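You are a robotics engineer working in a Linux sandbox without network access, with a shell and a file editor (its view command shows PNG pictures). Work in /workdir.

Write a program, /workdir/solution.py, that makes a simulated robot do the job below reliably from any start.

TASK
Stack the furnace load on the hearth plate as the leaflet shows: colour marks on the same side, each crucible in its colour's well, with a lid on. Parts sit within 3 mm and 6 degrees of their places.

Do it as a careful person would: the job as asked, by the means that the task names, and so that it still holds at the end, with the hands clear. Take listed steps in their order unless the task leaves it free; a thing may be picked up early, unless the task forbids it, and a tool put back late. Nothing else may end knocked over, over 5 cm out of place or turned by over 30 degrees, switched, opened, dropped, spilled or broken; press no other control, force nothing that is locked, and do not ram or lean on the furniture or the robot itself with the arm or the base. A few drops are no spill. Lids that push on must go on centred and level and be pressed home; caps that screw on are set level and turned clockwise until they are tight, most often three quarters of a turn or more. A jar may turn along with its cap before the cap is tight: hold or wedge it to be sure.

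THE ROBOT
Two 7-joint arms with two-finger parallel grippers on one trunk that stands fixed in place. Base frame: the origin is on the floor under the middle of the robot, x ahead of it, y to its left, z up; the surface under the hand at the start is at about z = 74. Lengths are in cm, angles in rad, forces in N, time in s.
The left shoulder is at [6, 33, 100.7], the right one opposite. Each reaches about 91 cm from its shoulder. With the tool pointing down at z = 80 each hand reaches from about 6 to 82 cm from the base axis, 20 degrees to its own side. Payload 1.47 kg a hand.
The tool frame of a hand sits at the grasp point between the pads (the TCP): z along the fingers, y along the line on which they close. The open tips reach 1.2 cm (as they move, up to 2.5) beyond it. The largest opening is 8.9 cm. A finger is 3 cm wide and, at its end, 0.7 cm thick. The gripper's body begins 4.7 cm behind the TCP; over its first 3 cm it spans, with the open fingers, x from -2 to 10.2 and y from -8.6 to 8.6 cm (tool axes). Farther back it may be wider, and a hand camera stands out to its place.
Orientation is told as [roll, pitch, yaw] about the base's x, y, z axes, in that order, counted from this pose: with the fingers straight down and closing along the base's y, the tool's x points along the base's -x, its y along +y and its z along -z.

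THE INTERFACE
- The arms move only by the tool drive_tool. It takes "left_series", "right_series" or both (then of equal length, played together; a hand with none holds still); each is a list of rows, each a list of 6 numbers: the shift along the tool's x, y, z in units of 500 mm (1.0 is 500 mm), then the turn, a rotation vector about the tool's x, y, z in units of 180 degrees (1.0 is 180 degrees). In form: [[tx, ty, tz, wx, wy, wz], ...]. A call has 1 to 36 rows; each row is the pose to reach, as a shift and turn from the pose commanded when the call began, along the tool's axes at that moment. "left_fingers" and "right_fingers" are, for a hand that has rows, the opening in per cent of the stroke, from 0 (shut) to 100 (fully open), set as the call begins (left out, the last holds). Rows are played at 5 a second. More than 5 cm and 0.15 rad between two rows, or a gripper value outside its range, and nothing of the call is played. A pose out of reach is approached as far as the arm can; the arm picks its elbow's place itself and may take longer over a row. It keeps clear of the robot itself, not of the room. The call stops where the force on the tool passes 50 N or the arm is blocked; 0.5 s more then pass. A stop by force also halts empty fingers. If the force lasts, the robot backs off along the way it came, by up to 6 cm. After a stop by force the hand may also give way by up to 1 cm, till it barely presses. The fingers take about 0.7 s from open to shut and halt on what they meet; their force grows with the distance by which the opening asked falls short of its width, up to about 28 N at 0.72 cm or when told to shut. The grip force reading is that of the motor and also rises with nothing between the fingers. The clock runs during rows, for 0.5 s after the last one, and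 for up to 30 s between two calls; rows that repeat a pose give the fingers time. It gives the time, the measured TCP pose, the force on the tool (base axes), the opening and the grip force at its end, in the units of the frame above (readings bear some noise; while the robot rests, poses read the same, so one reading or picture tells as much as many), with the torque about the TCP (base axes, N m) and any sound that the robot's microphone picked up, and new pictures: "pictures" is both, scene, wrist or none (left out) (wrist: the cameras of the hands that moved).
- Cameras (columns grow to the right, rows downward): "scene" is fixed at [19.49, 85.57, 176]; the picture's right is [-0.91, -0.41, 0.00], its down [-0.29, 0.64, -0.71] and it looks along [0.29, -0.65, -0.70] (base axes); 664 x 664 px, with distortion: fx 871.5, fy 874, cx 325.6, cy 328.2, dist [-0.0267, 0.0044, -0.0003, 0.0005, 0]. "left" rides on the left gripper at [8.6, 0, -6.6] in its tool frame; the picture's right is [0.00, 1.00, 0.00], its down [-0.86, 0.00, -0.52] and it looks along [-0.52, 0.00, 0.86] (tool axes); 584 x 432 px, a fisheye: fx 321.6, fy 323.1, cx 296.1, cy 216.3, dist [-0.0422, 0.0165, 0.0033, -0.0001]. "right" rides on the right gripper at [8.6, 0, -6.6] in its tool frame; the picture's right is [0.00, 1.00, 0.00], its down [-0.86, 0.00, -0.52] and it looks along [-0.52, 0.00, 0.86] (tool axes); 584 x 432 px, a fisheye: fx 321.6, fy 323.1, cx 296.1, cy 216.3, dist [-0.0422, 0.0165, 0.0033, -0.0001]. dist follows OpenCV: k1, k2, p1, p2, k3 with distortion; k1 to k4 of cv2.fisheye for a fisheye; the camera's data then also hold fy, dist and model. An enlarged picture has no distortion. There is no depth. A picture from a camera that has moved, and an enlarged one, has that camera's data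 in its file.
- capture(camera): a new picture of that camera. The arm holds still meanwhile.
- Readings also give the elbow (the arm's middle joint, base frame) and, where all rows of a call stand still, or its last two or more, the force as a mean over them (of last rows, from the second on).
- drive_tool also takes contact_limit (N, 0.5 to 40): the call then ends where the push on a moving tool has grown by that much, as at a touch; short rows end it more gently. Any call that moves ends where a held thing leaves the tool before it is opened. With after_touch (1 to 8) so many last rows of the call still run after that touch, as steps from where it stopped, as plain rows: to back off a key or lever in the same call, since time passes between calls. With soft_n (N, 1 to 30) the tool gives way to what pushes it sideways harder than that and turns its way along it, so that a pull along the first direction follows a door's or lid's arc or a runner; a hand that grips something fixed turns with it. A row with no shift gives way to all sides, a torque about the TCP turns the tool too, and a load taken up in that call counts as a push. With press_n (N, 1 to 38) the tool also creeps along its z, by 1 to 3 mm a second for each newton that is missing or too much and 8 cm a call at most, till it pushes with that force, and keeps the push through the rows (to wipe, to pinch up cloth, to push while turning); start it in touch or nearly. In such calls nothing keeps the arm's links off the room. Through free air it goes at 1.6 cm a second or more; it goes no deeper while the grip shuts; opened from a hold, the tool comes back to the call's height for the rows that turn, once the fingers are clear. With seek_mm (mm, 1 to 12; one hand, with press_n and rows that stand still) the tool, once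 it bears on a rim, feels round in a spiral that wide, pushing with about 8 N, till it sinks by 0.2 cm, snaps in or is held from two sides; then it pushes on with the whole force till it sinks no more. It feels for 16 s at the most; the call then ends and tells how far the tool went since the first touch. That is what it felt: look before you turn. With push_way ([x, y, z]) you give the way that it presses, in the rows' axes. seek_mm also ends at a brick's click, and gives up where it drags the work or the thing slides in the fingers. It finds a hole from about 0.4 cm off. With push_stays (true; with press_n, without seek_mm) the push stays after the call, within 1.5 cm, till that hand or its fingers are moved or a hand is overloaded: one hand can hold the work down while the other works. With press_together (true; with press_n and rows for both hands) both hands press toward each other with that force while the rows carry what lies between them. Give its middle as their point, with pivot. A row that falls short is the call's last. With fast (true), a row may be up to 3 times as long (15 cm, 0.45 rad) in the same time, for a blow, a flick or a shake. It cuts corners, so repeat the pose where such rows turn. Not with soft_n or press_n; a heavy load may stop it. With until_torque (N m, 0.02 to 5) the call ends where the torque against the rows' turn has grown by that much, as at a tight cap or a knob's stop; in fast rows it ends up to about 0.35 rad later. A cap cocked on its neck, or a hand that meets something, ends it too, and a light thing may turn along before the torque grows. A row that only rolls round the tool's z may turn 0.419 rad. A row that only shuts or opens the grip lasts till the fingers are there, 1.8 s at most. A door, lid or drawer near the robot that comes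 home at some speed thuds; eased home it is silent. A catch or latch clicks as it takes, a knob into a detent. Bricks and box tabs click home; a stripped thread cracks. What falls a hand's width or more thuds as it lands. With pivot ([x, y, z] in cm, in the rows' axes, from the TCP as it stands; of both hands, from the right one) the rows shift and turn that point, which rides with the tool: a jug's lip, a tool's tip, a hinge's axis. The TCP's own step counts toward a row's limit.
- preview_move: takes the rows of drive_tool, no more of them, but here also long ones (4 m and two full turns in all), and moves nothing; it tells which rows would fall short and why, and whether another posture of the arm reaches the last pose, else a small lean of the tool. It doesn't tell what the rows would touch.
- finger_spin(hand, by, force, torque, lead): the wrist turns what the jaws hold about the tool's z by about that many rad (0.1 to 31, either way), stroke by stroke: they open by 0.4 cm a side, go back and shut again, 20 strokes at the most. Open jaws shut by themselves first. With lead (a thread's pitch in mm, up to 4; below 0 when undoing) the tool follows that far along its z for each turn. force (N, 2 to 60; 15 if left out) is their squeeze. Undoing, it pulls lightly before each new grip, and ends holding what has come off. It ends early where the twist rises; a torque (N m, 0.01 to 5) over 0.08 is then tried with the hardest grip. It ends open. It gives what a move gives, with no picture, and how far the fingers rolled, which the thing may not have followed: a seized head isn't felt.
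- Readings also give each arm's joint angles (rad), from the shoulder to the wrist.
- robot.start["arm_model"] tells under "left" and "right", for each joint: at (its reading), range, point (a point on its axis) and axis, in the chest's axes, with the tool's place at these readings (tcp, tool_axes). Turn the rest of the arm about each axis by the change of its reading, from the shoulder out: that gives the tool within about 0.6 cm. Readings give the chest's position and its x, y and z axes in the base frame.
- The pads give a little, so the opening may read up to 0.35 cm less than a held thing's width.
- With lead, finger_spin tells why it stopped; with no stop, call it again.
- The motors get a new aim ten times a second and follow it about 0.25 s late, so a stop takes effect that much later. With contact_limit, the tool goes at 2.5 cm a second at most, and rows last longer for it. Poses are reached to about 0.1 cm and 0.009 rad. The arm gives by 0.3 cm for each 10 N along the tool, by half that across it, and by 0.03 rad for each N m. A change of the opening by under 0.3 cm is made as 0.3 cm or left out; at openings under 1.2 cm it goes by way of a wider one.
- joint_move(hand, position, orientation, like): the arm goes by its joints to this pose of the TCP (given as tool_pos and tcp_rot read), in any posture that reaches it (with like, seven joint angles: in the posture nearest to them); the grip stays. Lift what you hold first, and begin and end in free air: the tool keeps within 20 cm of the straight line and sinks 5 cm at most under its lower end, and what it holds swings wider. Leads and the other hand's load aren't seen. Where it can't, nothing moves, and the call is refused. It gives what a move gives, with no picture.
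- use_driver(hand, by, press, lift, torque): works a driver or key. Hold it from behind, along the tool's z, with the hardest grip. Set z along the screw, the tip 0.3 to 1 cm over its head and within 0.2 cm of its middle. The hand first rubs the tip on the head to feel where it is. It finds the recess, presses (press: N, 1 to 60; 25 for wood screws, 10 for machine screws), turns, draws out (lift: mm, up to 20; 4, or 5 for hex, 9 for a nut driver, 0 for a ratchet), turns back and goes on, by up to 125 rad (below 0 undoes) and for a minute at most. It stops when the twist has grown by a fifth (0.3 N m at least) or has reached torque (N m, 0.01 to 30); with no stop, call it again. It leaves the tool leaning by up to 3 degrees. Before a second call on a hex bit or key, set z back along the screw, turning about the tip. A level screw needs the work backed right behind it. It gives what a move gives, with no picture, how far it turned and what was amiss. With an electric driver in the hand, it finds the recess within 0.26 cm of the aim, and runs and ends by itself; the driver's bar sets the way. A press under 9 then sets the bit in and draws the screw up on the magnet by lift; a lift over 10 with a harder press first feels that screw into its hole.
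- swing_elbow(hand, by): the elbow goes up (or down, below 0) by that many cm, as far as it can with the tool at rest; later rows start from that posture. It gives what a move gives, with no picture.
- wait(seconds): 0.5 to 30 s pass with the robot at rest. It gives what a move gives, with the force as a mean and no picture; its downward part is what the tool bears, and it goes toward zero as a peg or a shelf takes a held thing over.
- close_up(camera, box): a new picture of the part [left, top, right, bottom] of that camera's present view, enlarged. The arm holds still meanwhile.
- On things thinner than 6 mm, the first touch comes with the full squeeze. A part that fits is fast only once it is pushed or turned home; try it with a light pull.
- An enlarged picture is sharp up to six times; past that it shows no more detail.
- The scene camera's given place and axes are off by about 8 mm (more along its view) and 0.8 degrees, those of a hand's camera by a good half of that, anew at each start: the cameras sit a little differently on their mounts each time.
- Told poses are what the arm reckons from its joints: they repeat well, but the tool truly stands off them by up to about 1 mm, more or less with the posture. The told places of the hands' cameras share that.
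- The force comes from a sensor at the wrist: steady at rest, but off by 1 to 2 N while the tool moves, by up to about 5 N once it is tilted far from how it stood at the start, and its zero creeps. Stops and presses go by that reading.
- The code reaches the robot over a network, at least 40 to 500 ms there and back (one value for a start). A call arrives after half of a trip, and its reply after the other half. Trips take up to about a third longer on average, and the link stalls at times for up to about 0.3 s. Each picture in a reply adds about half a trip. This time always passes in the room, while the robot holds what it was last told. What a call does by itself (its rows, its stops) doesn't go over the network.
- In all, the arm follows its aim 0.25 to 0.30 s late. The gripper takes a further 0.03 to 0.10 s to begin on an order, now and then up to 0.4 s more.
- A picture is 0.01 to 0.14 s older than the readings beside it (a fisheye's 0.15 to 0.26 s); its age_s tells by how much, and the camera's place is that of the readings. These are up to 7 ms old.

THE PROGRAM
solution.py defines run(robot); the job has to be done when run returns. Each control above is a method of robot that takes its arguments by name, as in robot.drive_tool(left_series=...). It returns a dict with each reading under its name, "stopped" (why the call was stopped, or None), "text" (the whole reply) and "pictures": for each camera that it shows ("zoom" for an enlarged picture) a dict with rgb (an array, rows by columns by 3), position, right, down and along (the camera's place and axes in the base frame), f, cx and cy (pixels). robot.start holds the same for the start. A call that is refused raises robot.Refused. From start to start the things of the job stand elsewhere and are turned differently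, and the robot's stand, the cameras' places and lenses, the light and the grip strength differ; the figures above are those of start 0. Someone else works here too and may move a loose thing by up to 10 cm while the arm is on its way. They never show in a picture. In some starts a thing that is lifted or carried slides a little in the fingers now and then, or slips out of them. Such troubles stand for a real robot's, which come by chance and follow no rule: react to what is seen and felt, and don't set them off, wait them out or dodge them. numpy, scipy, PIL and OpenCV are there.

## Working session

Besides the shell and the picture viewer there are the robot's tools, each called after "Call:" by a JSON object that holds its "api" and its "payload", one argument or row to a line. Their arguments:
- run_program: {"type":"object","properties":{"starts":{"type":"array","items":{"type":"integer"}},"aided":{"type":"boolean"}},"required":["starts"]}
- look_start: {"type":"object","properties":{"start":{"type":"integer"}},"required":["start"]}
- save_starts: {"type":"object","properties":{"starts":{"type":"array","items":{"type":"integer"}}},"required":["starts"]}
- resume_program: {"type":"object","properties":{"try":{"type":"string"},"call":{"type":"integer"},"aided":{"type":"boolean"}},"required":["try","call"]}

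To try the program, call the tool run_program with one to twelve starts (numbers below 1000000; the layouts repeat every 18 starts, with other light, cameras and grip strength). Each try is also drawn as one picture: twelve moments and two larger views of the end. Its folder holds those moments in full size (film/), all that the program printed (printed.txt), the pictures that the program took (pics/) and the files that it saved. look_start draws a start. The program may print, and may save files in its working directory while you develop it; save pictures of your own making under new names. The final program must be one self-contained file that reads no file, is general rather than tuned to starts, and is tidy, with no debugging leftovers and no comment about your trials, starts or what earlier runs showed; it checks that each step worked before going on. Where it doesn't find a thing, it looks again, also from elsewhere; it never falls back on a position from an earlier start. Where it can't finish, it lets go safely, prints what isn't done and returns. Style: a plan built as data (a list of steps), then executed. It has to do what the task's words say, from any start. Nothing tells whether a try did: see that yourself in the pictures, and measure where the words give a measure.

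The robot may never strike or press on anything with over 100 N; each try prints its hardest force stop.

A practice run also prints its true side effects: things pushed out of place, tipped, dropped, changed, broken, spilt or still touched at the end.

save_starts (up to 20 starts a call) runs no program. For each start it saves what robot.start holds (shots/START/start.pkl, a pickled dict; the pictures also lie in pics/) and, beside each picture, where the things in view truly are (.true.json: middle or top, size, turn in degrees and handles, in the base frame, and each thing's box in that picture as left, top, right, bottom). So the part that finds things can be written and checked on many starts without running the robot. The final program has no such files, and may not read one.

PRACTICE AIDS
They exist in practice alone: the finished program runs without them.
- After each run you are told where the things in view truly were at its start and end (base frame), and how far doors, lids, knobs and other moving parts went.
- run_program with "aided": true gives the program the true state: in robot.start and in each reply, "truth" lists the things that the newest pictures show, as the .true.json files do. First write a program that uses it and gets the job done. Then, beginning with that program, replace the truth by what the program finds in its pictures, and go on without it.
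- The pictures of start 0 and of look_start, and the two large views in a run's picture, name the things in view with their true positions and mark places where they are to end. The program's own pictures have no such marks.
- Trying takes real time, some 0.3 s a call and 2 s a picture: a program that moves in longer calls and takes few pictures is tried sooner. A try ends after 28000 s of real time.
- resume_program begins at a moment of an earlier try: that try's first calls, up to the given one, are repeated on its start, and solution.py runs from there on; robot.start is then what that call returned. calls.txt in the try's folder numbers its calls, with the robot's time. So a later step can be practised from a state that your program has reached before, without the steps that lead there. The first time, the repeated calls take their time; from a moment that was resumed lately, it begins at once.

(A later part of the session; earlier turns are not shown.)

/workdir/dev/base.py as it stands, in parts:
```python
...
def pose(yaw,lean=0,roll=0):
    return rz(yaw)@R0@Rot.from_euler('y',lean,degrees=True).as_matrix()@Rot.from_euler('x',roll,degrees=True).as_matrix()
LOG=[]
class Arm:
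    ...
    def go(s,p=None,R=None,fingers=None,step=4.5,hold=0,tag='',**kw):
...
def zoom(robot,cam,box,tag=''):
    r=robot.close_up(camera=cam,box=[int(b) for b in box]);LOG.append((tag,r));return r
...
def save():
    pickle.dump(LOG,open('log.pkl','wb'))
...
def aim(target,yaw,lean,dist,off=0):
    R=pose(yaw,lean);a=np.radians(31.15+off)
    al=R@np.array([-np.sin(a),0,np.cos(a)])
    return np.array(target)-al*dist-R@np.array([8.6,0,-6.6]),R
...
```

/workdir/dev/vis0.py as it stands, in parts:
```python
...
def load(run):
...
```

View /workdir/v/m.png

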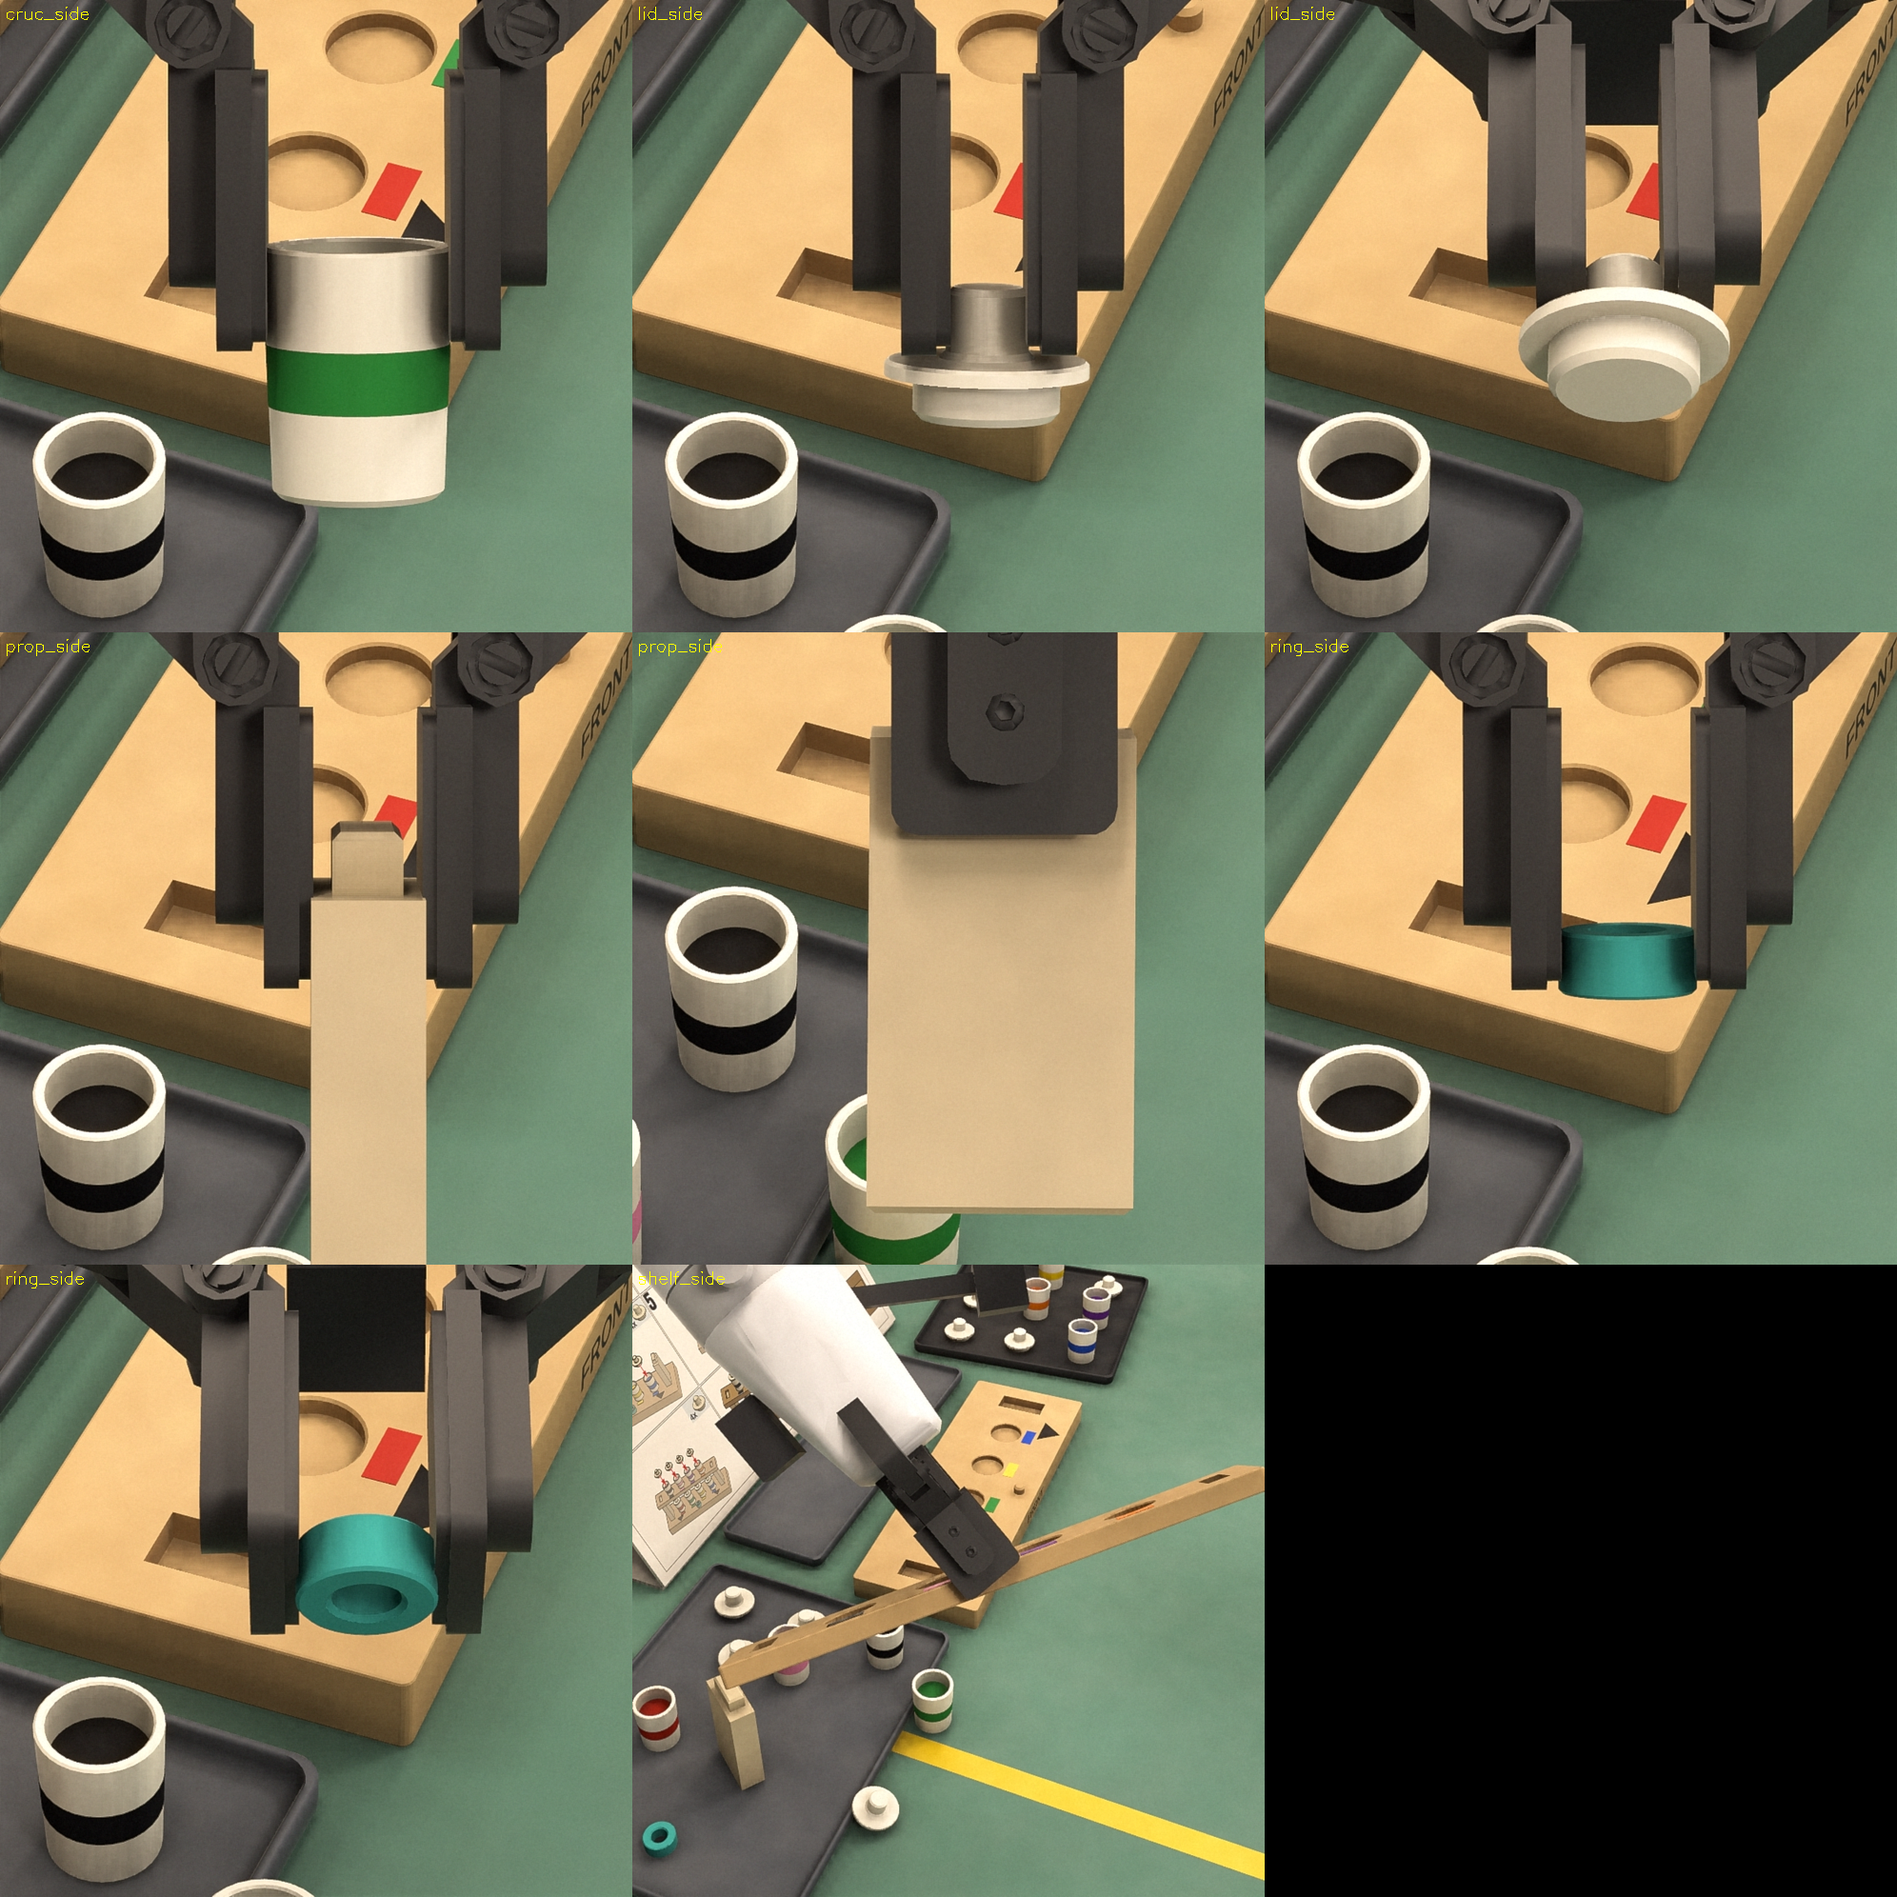

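View /workdir/v/m2.png

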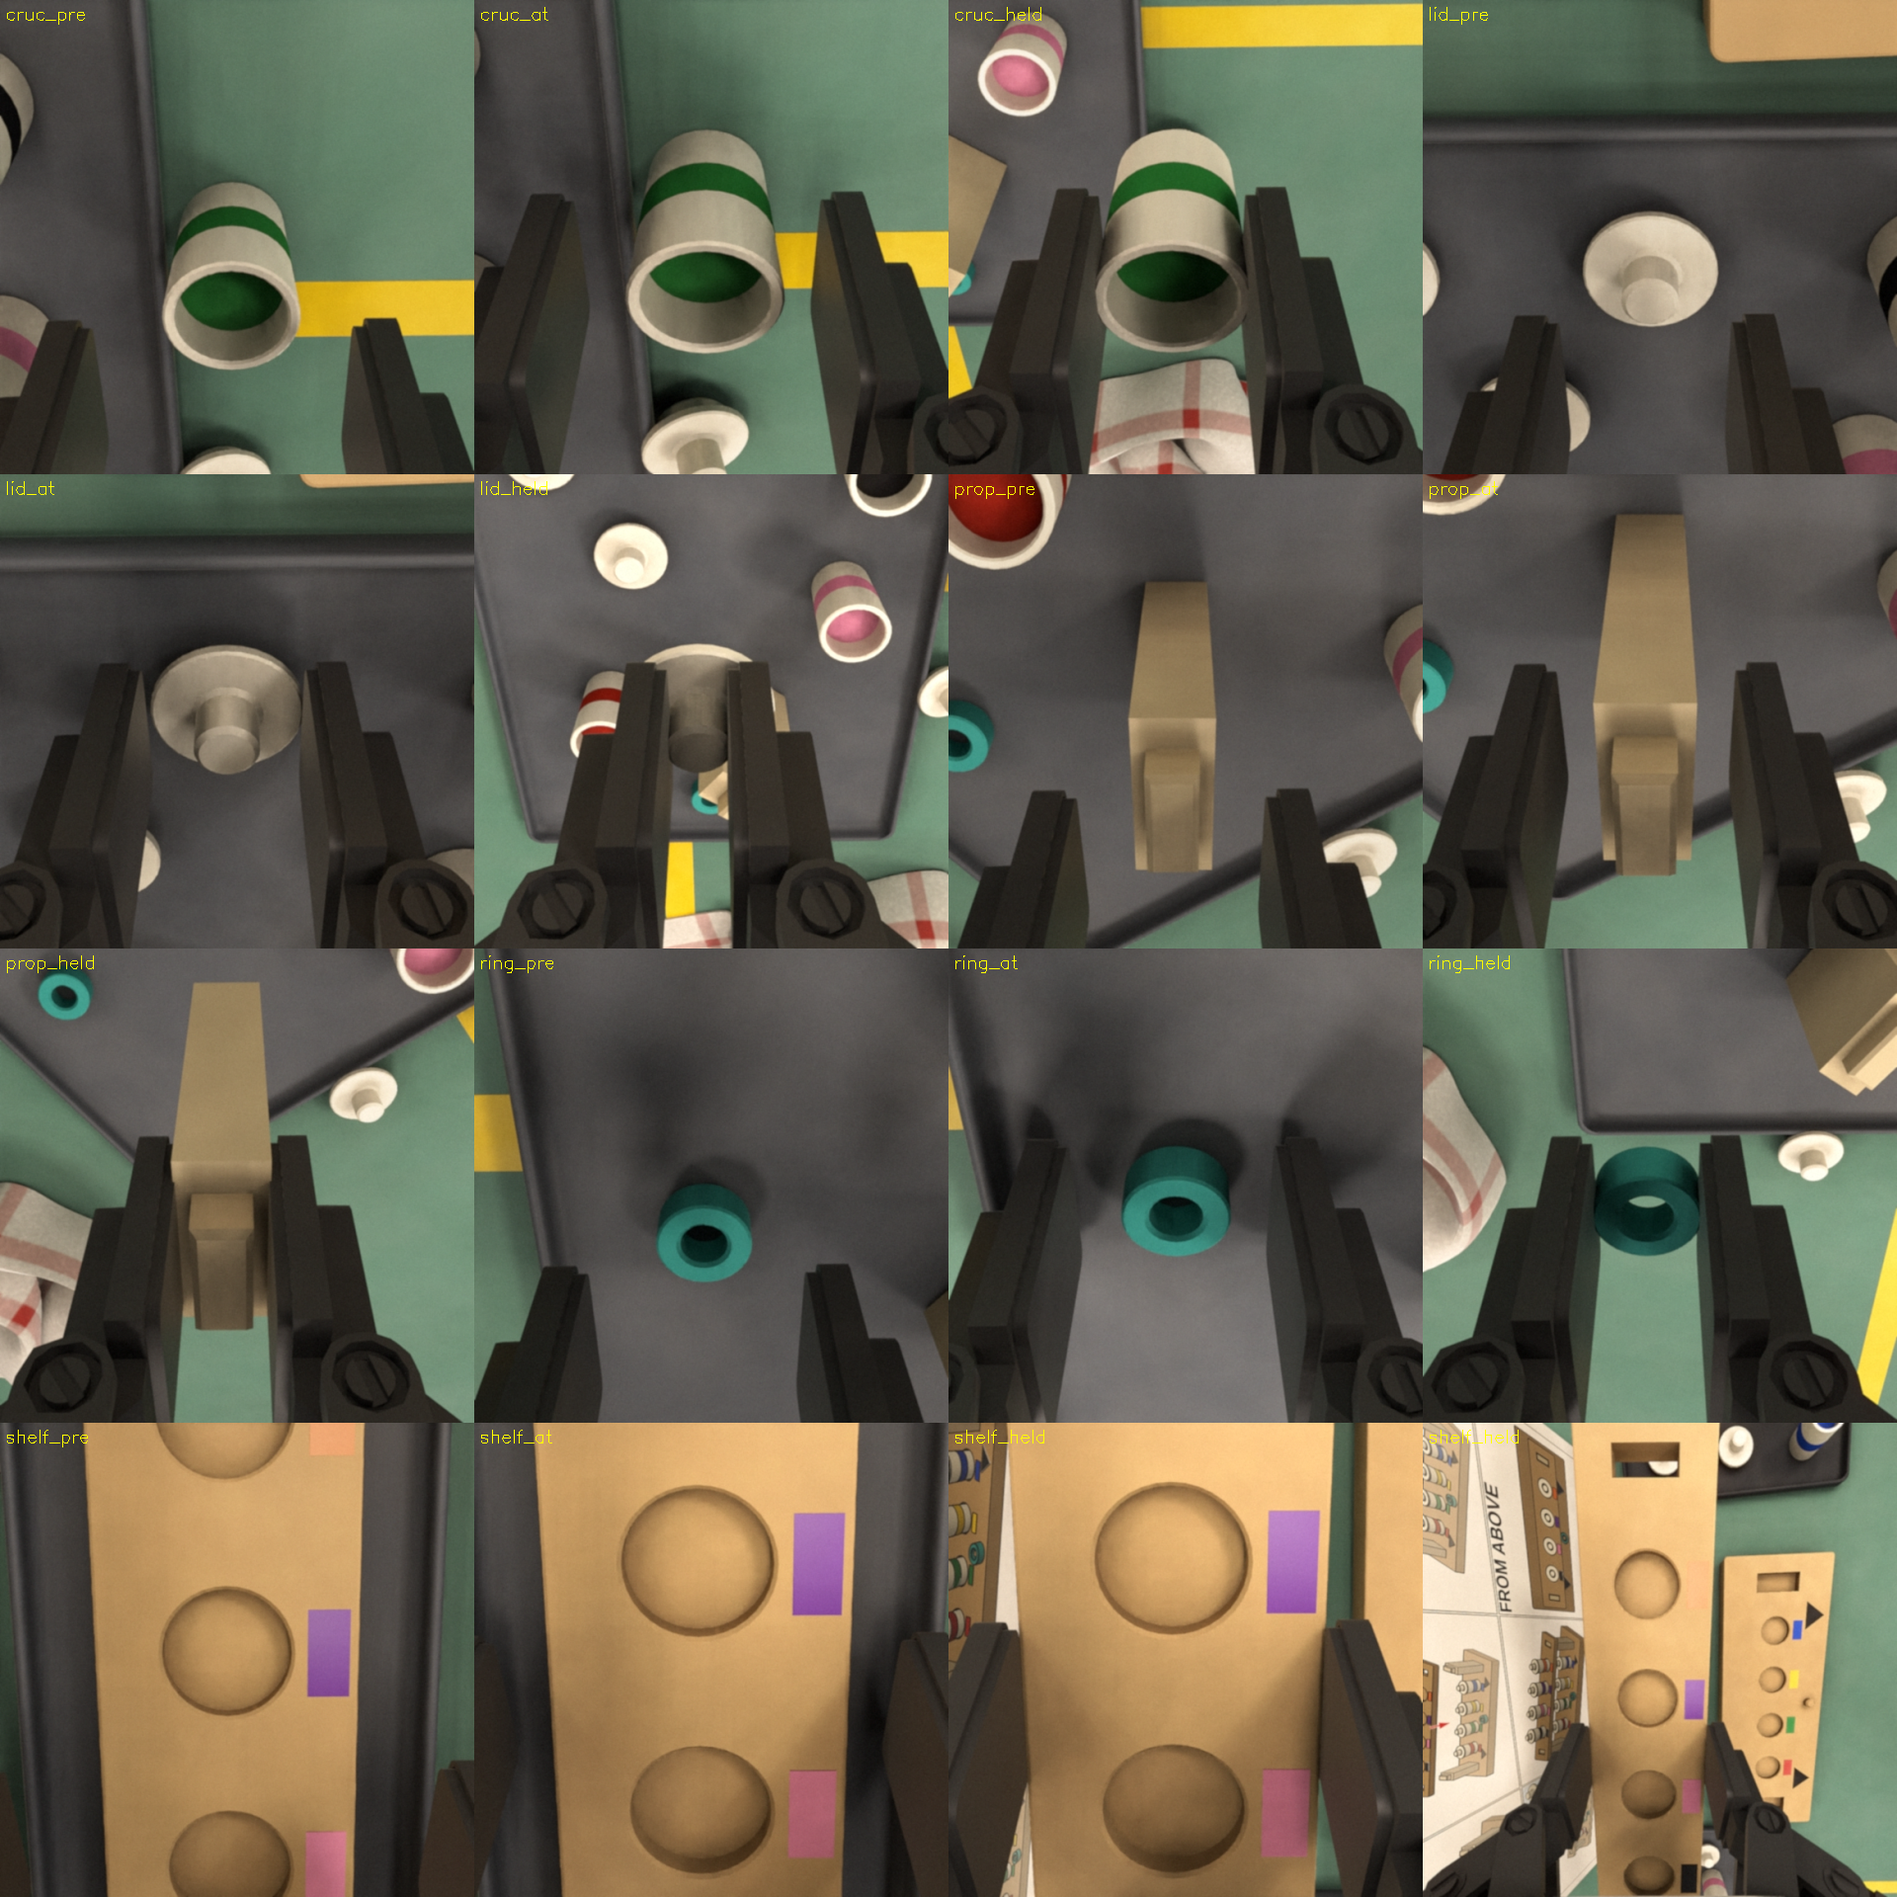

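```bash
cd /workdir/dev; ls -la --time-style=full-iso ../runs/007_start2/ | cut -c30-; cat > e5.py <<'EOF'
def run(robot):
    import io,contextlib
    f=open('out.txt','w')
    with contextlib.redirect_stdout(f):
        A={h:Arm(robot,h) for h in('left','right')}
        LOG.append(('start',robot.start))
        for h,s in(('left',1),('right',-1)):
            a=A[h];y=90 if a.q[6]<0 else -90
            a.go([42,s*45,100],pose(y));a.go([42,s*45,100],pose(180))
        for h,s in(('left',1),('right',-1)):
            a=A[h]
            a.go([40,s*8,90],pose(180,-5))
            for op in(100,72,45):
                a.go(fingers=op,hold=3,tag=h+' fingers')
                zoom(robot,h,[120,130,472,420] if op==100 else [160,170,432,400],h+' fingers')
            a.go(fingers=100)
            for y in(-3,s*28):
                p,R=aim([64,y,74.5],180,31,32)
                a.go(p,R,hold=2,tag=h+' survey')
                zoom(robot,h,[72,30,520,362],h+' survey')
            for yaw,lean,d in((90,0,22),(130,40,22),(180,-10,22),(230,20,22),(270,0,22)):
                p,R=aim([59,-3,76],yaw,lean,d,-5)
                a.go(p,R,hold=2,tag=h+' plate')
                zoom(robot,h,[92,50,492,346],h+' plate')
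            a.go([42,s*45,100],pose(180))
    save()
EOF
cat base.py e5.py > ../solution.py
```

```text
4096 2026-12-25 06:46:56.299799944 +0000 .
4096 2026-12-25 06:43:39.947799944 +0000 ..
1772 1970-01-01 00:00:00.000000000 +0000 calls.txt
4096 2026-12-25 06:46:56.267799944 +0000 film
9808 1970-01-01 00:00:00.000000000 +0000 film.png
3391 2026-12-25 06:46:40.223799944 +0000 log.pkl
4096 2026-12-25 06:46:22.049170646 +0000 pics
6030 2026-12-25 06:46:40.175799944 +0000 printed.txt
4508 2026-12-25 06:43:39.958821550 +0000 solution.py
```

Call:
{"api": "run_program", "payload": {
  "starts": [0,3,7,13,16],
  "aided": true
}}

```text
start 0: the program ran to its end; ended at 80 s after 50 calls; force stops 0; side effects: none; picture: runs/008_start0/film.png
truly, at the start (base frame, cm): hearth plate middle [55.9, -3.4, 75.5], turned -93.0 degrees; kiln shelf middle [71.3, -2.2, 75.1], turned -91.0 degrees; kiln prop middle [70.8, 30.7, 78.4], turned -90.0 degrees; kiln prop middle [69.9, -37.8, 78.4], turned -93.0 degrees; firing ring middle [65.0, 36.9, 75.0], turned -90.0 degrees; red powder crucible middle [70.4, 17.6, 76.4], turned -87.0 degrees; crucible lid middle [53.2, 27.9, 75.1], turned 105.0 degrees; green powder crucible middle [58.8, 30.7, 76.4], turned -90.0 degrees; crucible lid middle [65.0, 17.9, 75.5], turned -90.0 degrees; yellow powder crucible middle [64.1, -37.6, 76.4], turned -93.0 degrees; crucible lid middle [53.8, 14.2, 75.3], turned -89.0 degrees; blue powder crucible middle [58.5, -24.5, 76.4], turned -93.0 degrees; crucible lid middle [72.1, 24.3, 75.5], turned 126.0 degrees; black powder crucible middle [65.8, 25.3, 76.4], turned 25.0 degrees; crucible lid middle [57.9, -37.3, 75.5], turned -93.0 degrees; pink powder crucible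 middle [59.3, 18.3, 76.4], turned 156.0 degrees
truly, at the end (base frame, cm): hearth plate middle [55.9, -3.4, 75.5], turned -93.0 degrees; kiln shelf middle [71.3, -2.2, 75.1], turned -91.0 degrees; kiln prop middle [70.8, 30.7, 78.4], turned -90.0 degrees; kiln prop middle [69.9, -37.8, 78.4], turned -93.0 degrees; firing ring middle [65.0, 36.9, 75.0], turned -90.0 degrees; red powder crucible middle [70.4, 17.6, 76.4], turned -87.0 degrees; crucible lid middle [53.2, 27.9, 75.1], turned 105.0 degrees; green powder crucible middle [58.8, 30.7, 76.4], turned -90.0 degrees; crucible lid middle [65.0, 17.9, 75.5], turned -90.0 degrees; yellow powder crucible middle [64.1, -37.6, 76.4], turned -93.0 degrees; crucible lid middle [53.8, 14.2, 75.3], turned -89.0 degrees; blue powder crucible middle [58.5, -24.5, 76.4], turned -93.0 degrees; crucible lid middle [72.1, 24.3, 75.5], turned 126.0 degrees; black powder crucible middle [65.8, 25.3, 76.4], turned 25.0 degrees; crucible lid middle [57.9, -37.3, 75.5], turned -93.0 degrees; pink powder crucible middle [59.3, 18.3, 76.4], turned 156.0 degrees

start 3: the program ran to its end; ended at 68 s after 50 calls; force stops 0; side effects: none; picture: runs/008_start3/film.png
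truly, at the start (base frame, cm): hearth plate middle [56.5, -2.0, 75.5], turned 71.0 degrees; kiln shelf middle [71.5, -3.0, 75.1], turned -90.0 degrees; kiln prop middle [70.8, 30.7, 78.4], turned -90.0 degrees; kiln prop middle [68.7, -35.8, 78.4], turned -90.0 degrees; firing ring middle [65.0, 36.9, 75.0], turned -90.0 degrees; red powder crucible middle [57.9, 17.9, 76.4], turned -161.0 degrees; crucible lid middle [58.8, 24.3, 75.5], turned -90.0 degrees; green powder crucible middle [58.8, 30.7, 76.4], turned -90.0 degrees; crucible lid middle [53.2, 23.7, 75.1], turned 23.0 degrees; yellow powder crucible middle [62.9, -35.8, 76.4], turned -90.0 degrees; crucible lid middle [71.2, 24.3, 75.5], turned -90.0 degrees; blue powder crucible middle [56.7, -23.0, 76.4], turned -90.0 degrees; crucible lid middle [71.2, 17.9, 75.5], turned -90.0 degrees; black powder crucible middle [64.7, 16.3, 76.4], turned -114.0 degrees; crucible lid middle [56.7, -35.8, 75.5], turned -90.0 degrees; pink powder crucible middle [65.0, 30.7, 76.4], turned -90.0 degrees
truly, at the end (base frame, cm): hearth plate middle [56.5, -2.0, 75.5], turned 71.0 degrees; kiln shelf middle [71.5, -3.0, 75.1], turned -90.0 degrees; kiln prop middle [70.8, 30.7, 78.4], turned -90.0 degrees; kiln prop middle [68.7, -35.8, 78.4], turned -90.0 degrees; firing ring middle [65.0, 36.9, 75.0], turned -90.0 degrees; red powder crucible middle [57.9, 17.9, 76.4], turned -161.0 degrees; crucible lid middle [58.8, 24.3, 75.5], turned -90.0 degrees; green powder crucible middle [58.8, 30.7, 76.4], turned -90.0 degrees; crucible lid middle [53.2, 23.7, 75.1], turned 23.0 degrees; yellow powder crucible middle [62.9, -35.8, 76.4], turned -90.0 degrees; crucible lid middle [71.2, 24.3, 75.5], turned -90.0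 degrees; blue powder crucible middle [56.7, -23.0, 76.4], turned -90.0 degrees; crucible lid middle [71.2, 17.9, 75.5], turned -90.0 degrees; black powder crucible middle [64.7, 16.3, 76.4], turned -114.0 degrees; crucible lid middle [56.7, -35.8, 75.5], turned -90.0 degrees; pink powder crucible middle [65.0, 30.7, 76.4], turned -90.0 degrees

start 7: the program ran to its end; ended at 77 s after 50 calls; force stops 0; side effects: none; picture: runs/008_start7/film.png
truly, at the start (base frame, cm): hearth plate middle [61.2, -4.6, 75.5], turned -86.0 degrees; kiln shelf middle [75.1, -2.2, 75.1], turned -85.0 degrees; kiln prop middle [73.6, 29.6, 78.4], turned -2.0 degrees; kiln prop middle [75.8, -36.9, 78.4], turned -90.0 degrees; firing ring middle [70.0, 36.9, 75.0], turned -90.0 degrees; red powder crucible middle [70.0, 24.3, 76.4], turned -90.0 degrees; crucible lid middle [64.1, 26.3, 75.5], turned 91.0 degrees; green powder crucible middle [58.7, 24.8, 76.0], turned 103.0 degrees; crucible lid middle [68.6, 18.1, 75.5], turned -171.0 degrees; yellow powder crucible middle [70.0, -36.9, 76.4], turned -90.0 degrees; crucible lid middle [69.8, 30.0, 75.5], turned -101.0 degrees; blue powder crucible middle [63.8, -24.1, 76.4], turned -90.0 degrees; crucible lid middle [76.2, 17.9, 75.5], turned -90.0 degrees; black powder crucible middle [65.0, 31.3, 76.4], turned -168.0 degrees; crucible lid middle [63.8, -36.9, 75.5], turned -90.0 degrees; pink powder crucible middle [58.7, 16.6, 76.0], turned -114.0 degrees
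truly, at the end (base frame, cm): hearth plate middle [61.2, -4.6, 75.5], turned -86.0 degrees; kiln shelf middle [75.1, -2.2, 75.1], turned -85.0 degrees; kiln prop middle [73.6, 29.6, 78.4], turned -2.0 degrees; kiln prop middle [75.8, -36.9, 78.4], turned -90.0 degrees; firing ring middle [70.0, 36.9, 75.0], turned -90.0 degrees; red powder crucible middle [70.0, 24.3, 76.4], turned -90.0 degrees; crucible lid middle [64.1, 26.3, 75.5], turned 91.0 degrees; green powder crucible middle [58.7, 24.8, 76.0], turned 103.0 degrees; crucible lid middle [68.6, 18.1, 75.5], turned -171.0 degrees; yellow powder crucible middle [70.0, -36.9, 76.4], turned -90.0 degrees; crucible lid middle [69.8, 30.0, 75.5], turned -101.0 degrees; blue powder crucible middle [63.8, -24.1, 76.4], turned -90.0 degrees; crucible lid middle [76.2, 17.9, 75.5], turned -90.0 degrees; black powder crucible middle [65.0, 31.3, 76.4], turned -168.0 degrees; crucible lid middle [63.8, -36.9, 75.5], turned -90.0 degrees; pink powder crucible middle [58.7, 16.6, 76.0], turned -114.0 degrees

start 13: the program ran to its end; ended at 63 s after 50 calls; force stops 0; side effects: none; picture: runs/008_start13/film.png
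truly, at the start (base frame, cm): hearth plate middle [62.6, -12.2, 75.5], turned -91.0 degrees; kiln shelf middle [76.5, -13.0, 75.1], turned -90.0 degrees; kiln prop middle [75.8, 20.7, 78.4], turned -90.0 degrees; kiln prop middle [74.2, -47.0, 78.4], turned -90.0 degrees; firing ring middle [70.0, 26.9, 75.0], turned -90.0 degrees; red powder crucible middle [75.9, 16.4, 76.4], turned -156.0 degrees; crucible lid middle [63.8, 14.3, 75.5], turned -90.0 degrees; green powder crucible middle [61.7, 19.5, 76.4], turned -162.0 degrees; crucible lid middle [72.0, 6.2, 75.6], turned 34.0 degrees; yellow powder crucible middle [68.4, -47.0, 76.4], turned -90.0 degrees; crucible lid middle [78.1, 7.3, 75.5], turned 174.0 degrees; blue powder crucible middle [62.2, -34.2, 76.4], turned -90.0 degrees; crucible lid middle [58.8, 11.9, 75.3], turned 143.0 degrees; black powder crucible middle [63.8, 7.9, 76.4], turned -90.0 degrees; crucible lid middle [62.2, -47.0, 75.5], turned -90.0 degrees; pink powder crucible middle [70.0, 20.7, 76.4], turned -90.0 degrees
truly, at the end (base frame, cm): hearth plate middle [62.6, -12.2, 75.5], turned -91.0 degrees; kiln shelf middle [76.5, -13.0, 75.1], turned -90.0 degrees; kiln prop middle [75.8, 20.7, 78.4], turned -90.0 degrees; kiln prop middle [74.2, -47.0, 78.4], turned -90.0 degrees; firing ring middle [70.0, 26.9, 75.0], turned -90.0 degrees; red powder crucible middle [75.9, 16.4, 76.4], turned -156.0 degrees; crucible lid middle [63.8, 14.3, 75.5], turned -90.0 degrees; green powder crucible middle [61.7, 19.5, 76.4], turned -162.0 degrees; crucible lid middle [72.0, 6.2, 75.6], turned 34.0 degrees; yellow powder crucible middle [68.4, -47.0, 76.4], turned -90.0 degrees; crucible lid middle [78.1, 7.3, 75.5], turned 174.0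 degrees; blue powder crucible middle [62.2, -34.2, 76.4], turned -90.0 degrees; crucible lid middle [58.8, 11.9, 75.3], turned 143.0 degrees; black powder crucible middle [63.8, 7.9, 76.4], turned -90.0 degrees; crucible lid middle [62.2, -47.0, 75.5], turned -90.0 degrees; pink powder crucible middle [70.0, 20.7, 76.4], turned -90.0 degrees

start 16: the program ran to its end; ended at 76 s after 50 calls; force stops 0; side effects: none; picture: runs/008_start16/film.png
truly, at the start (base frame, cm): hearth plate middle [56.7, -4.6, 75.5], turned -89.0 degrees; kiln shelf middle [69.3, -3.6, 75.1], turned -94.0 degrees; kiln prop middle [73.5, 30.4, 78.4], turned 0.0 degrees; kiln prop middle [70.9, -37.4, 78.4], turned -87.0 degrees; firing ring middle [65.0, 36.9, 75.0], turned -90.0 degrees; red powder crucible middle [73.3, 24.1, 76.4], turned 128.0 degrees; crucible lid middle [58.8, 24.3, 75.5], turned -90.0 degrees; green powder crucible middle [58.8, 30.7, 76.4], turned -90.0 degrees; crucible lid middle [65.2, 16.2, 75.6], turned 71.0 degrees; yellow powder crucible middle [65.1, -37.7, 76.4], turned -87.0 degrees; crucible lid middle [53.8, 16.2, 75.3], turned -67.0 degrees; blue powder crucible middle [58.2, -25.3, 76.4], turned -87.0 degrees; crucible lid middle [73.5, 18.5, 75.6], turned 129.0 degrees; black powder crucible middle [53.2, 28.2, 76.0], turned -179.0 degrees; crucible lid middle [58.9, -38.1, 75.5], turned -87.0 degrees; pink powder crucible middle [63.5, 29.0, 76.4], turned 1.0 degrees
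truly, at the end (base frame, cm): hearth plate middle [56.7, -4.6, 75.5], turned -89.0 degrees; kiln shelf middle [69.3, -3.6, 75.1], turned -94.0 degrees; kiln prop middle [73.5, 30.4, 78.4], turned 0.0 degrees; kiln prop middle [70.9, -37.4, 78.4], turned -87.0 degrees; firing ring middle [65.0, 36.9, 75.0], turned -90.0 degrees; red powder crucible middle [73.3, 24.1, 76.4], turned 128.0 degrees; crucible lid middle [58.8, 24.3, 75.5], turned -90.0 degrees; green powder crucible middle [58.8, 30.7, 76.4], turned -90.0 degrees; crucible lid middle [65.2, 16.2, 75.6], turned 71.0 degrees; yellow powder crucible middle [65.1, -37.7, 76.4], turned -87.0 degrees; crucible lid middle [53.8, 16.2, 75.3], turned -67.0 degrees; blue powder crucible middle [58.2, -25.3, 76.4], turned -87.0 degrees; crucible lid middle [73.5, 18.5, 75.6], turned 129.0 degrees; black powder crucible middle [53.2, 28.2, 76.0], turned -179.0 degrees; crucible lid middle [58.9, -38.1, 75.5], turned -87.0 degrees; pink powder crucible middle [63.5, 29.0, 76.4], turned 1.0 degrees
```

```bash
cd /workdir/dev; cat > show.py <<'EOF'
import cv2,numpy as np
def M(Z,out,cols,s):
    Z=[cv2.putText(cv2.resize(np.ascontiguousarray(i),(s,s),interpolation=cv2.INTER_AREA),t,(5,16),0,.5,(255,255,0),1) for t,i in Z]
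    while len(Z)%cols: Z.append(Z[0]*0)
    cv2.imwrite(out,np.vstack([np.hstack(Z[i:i+cols]) for i in range(0,len(Z),cols)])[...,::-1])
EOF
python3 - <<'EOF'
import pickle
from show import M
Z=[];F=[]
for s in(0,3,7,13,16):
    L=pickle.load(open(f'../runs/008_start{s}/log.pkl','rb'))
    z=[(f'{s} {t} {r["pictures"]["zoom"]["f"]}',r['pictures']['zoom']['rgb']) for t,r in L if 'zoom' in r['pictures']]
    Z+=[z[i] for i in(3,4,14,0)]
    if s==0:F=z[:3]
M(Z,'../v/m.png',4,380);M(F,'../v/m2.png',3,584)
EOF
```

```text
(no output)
```

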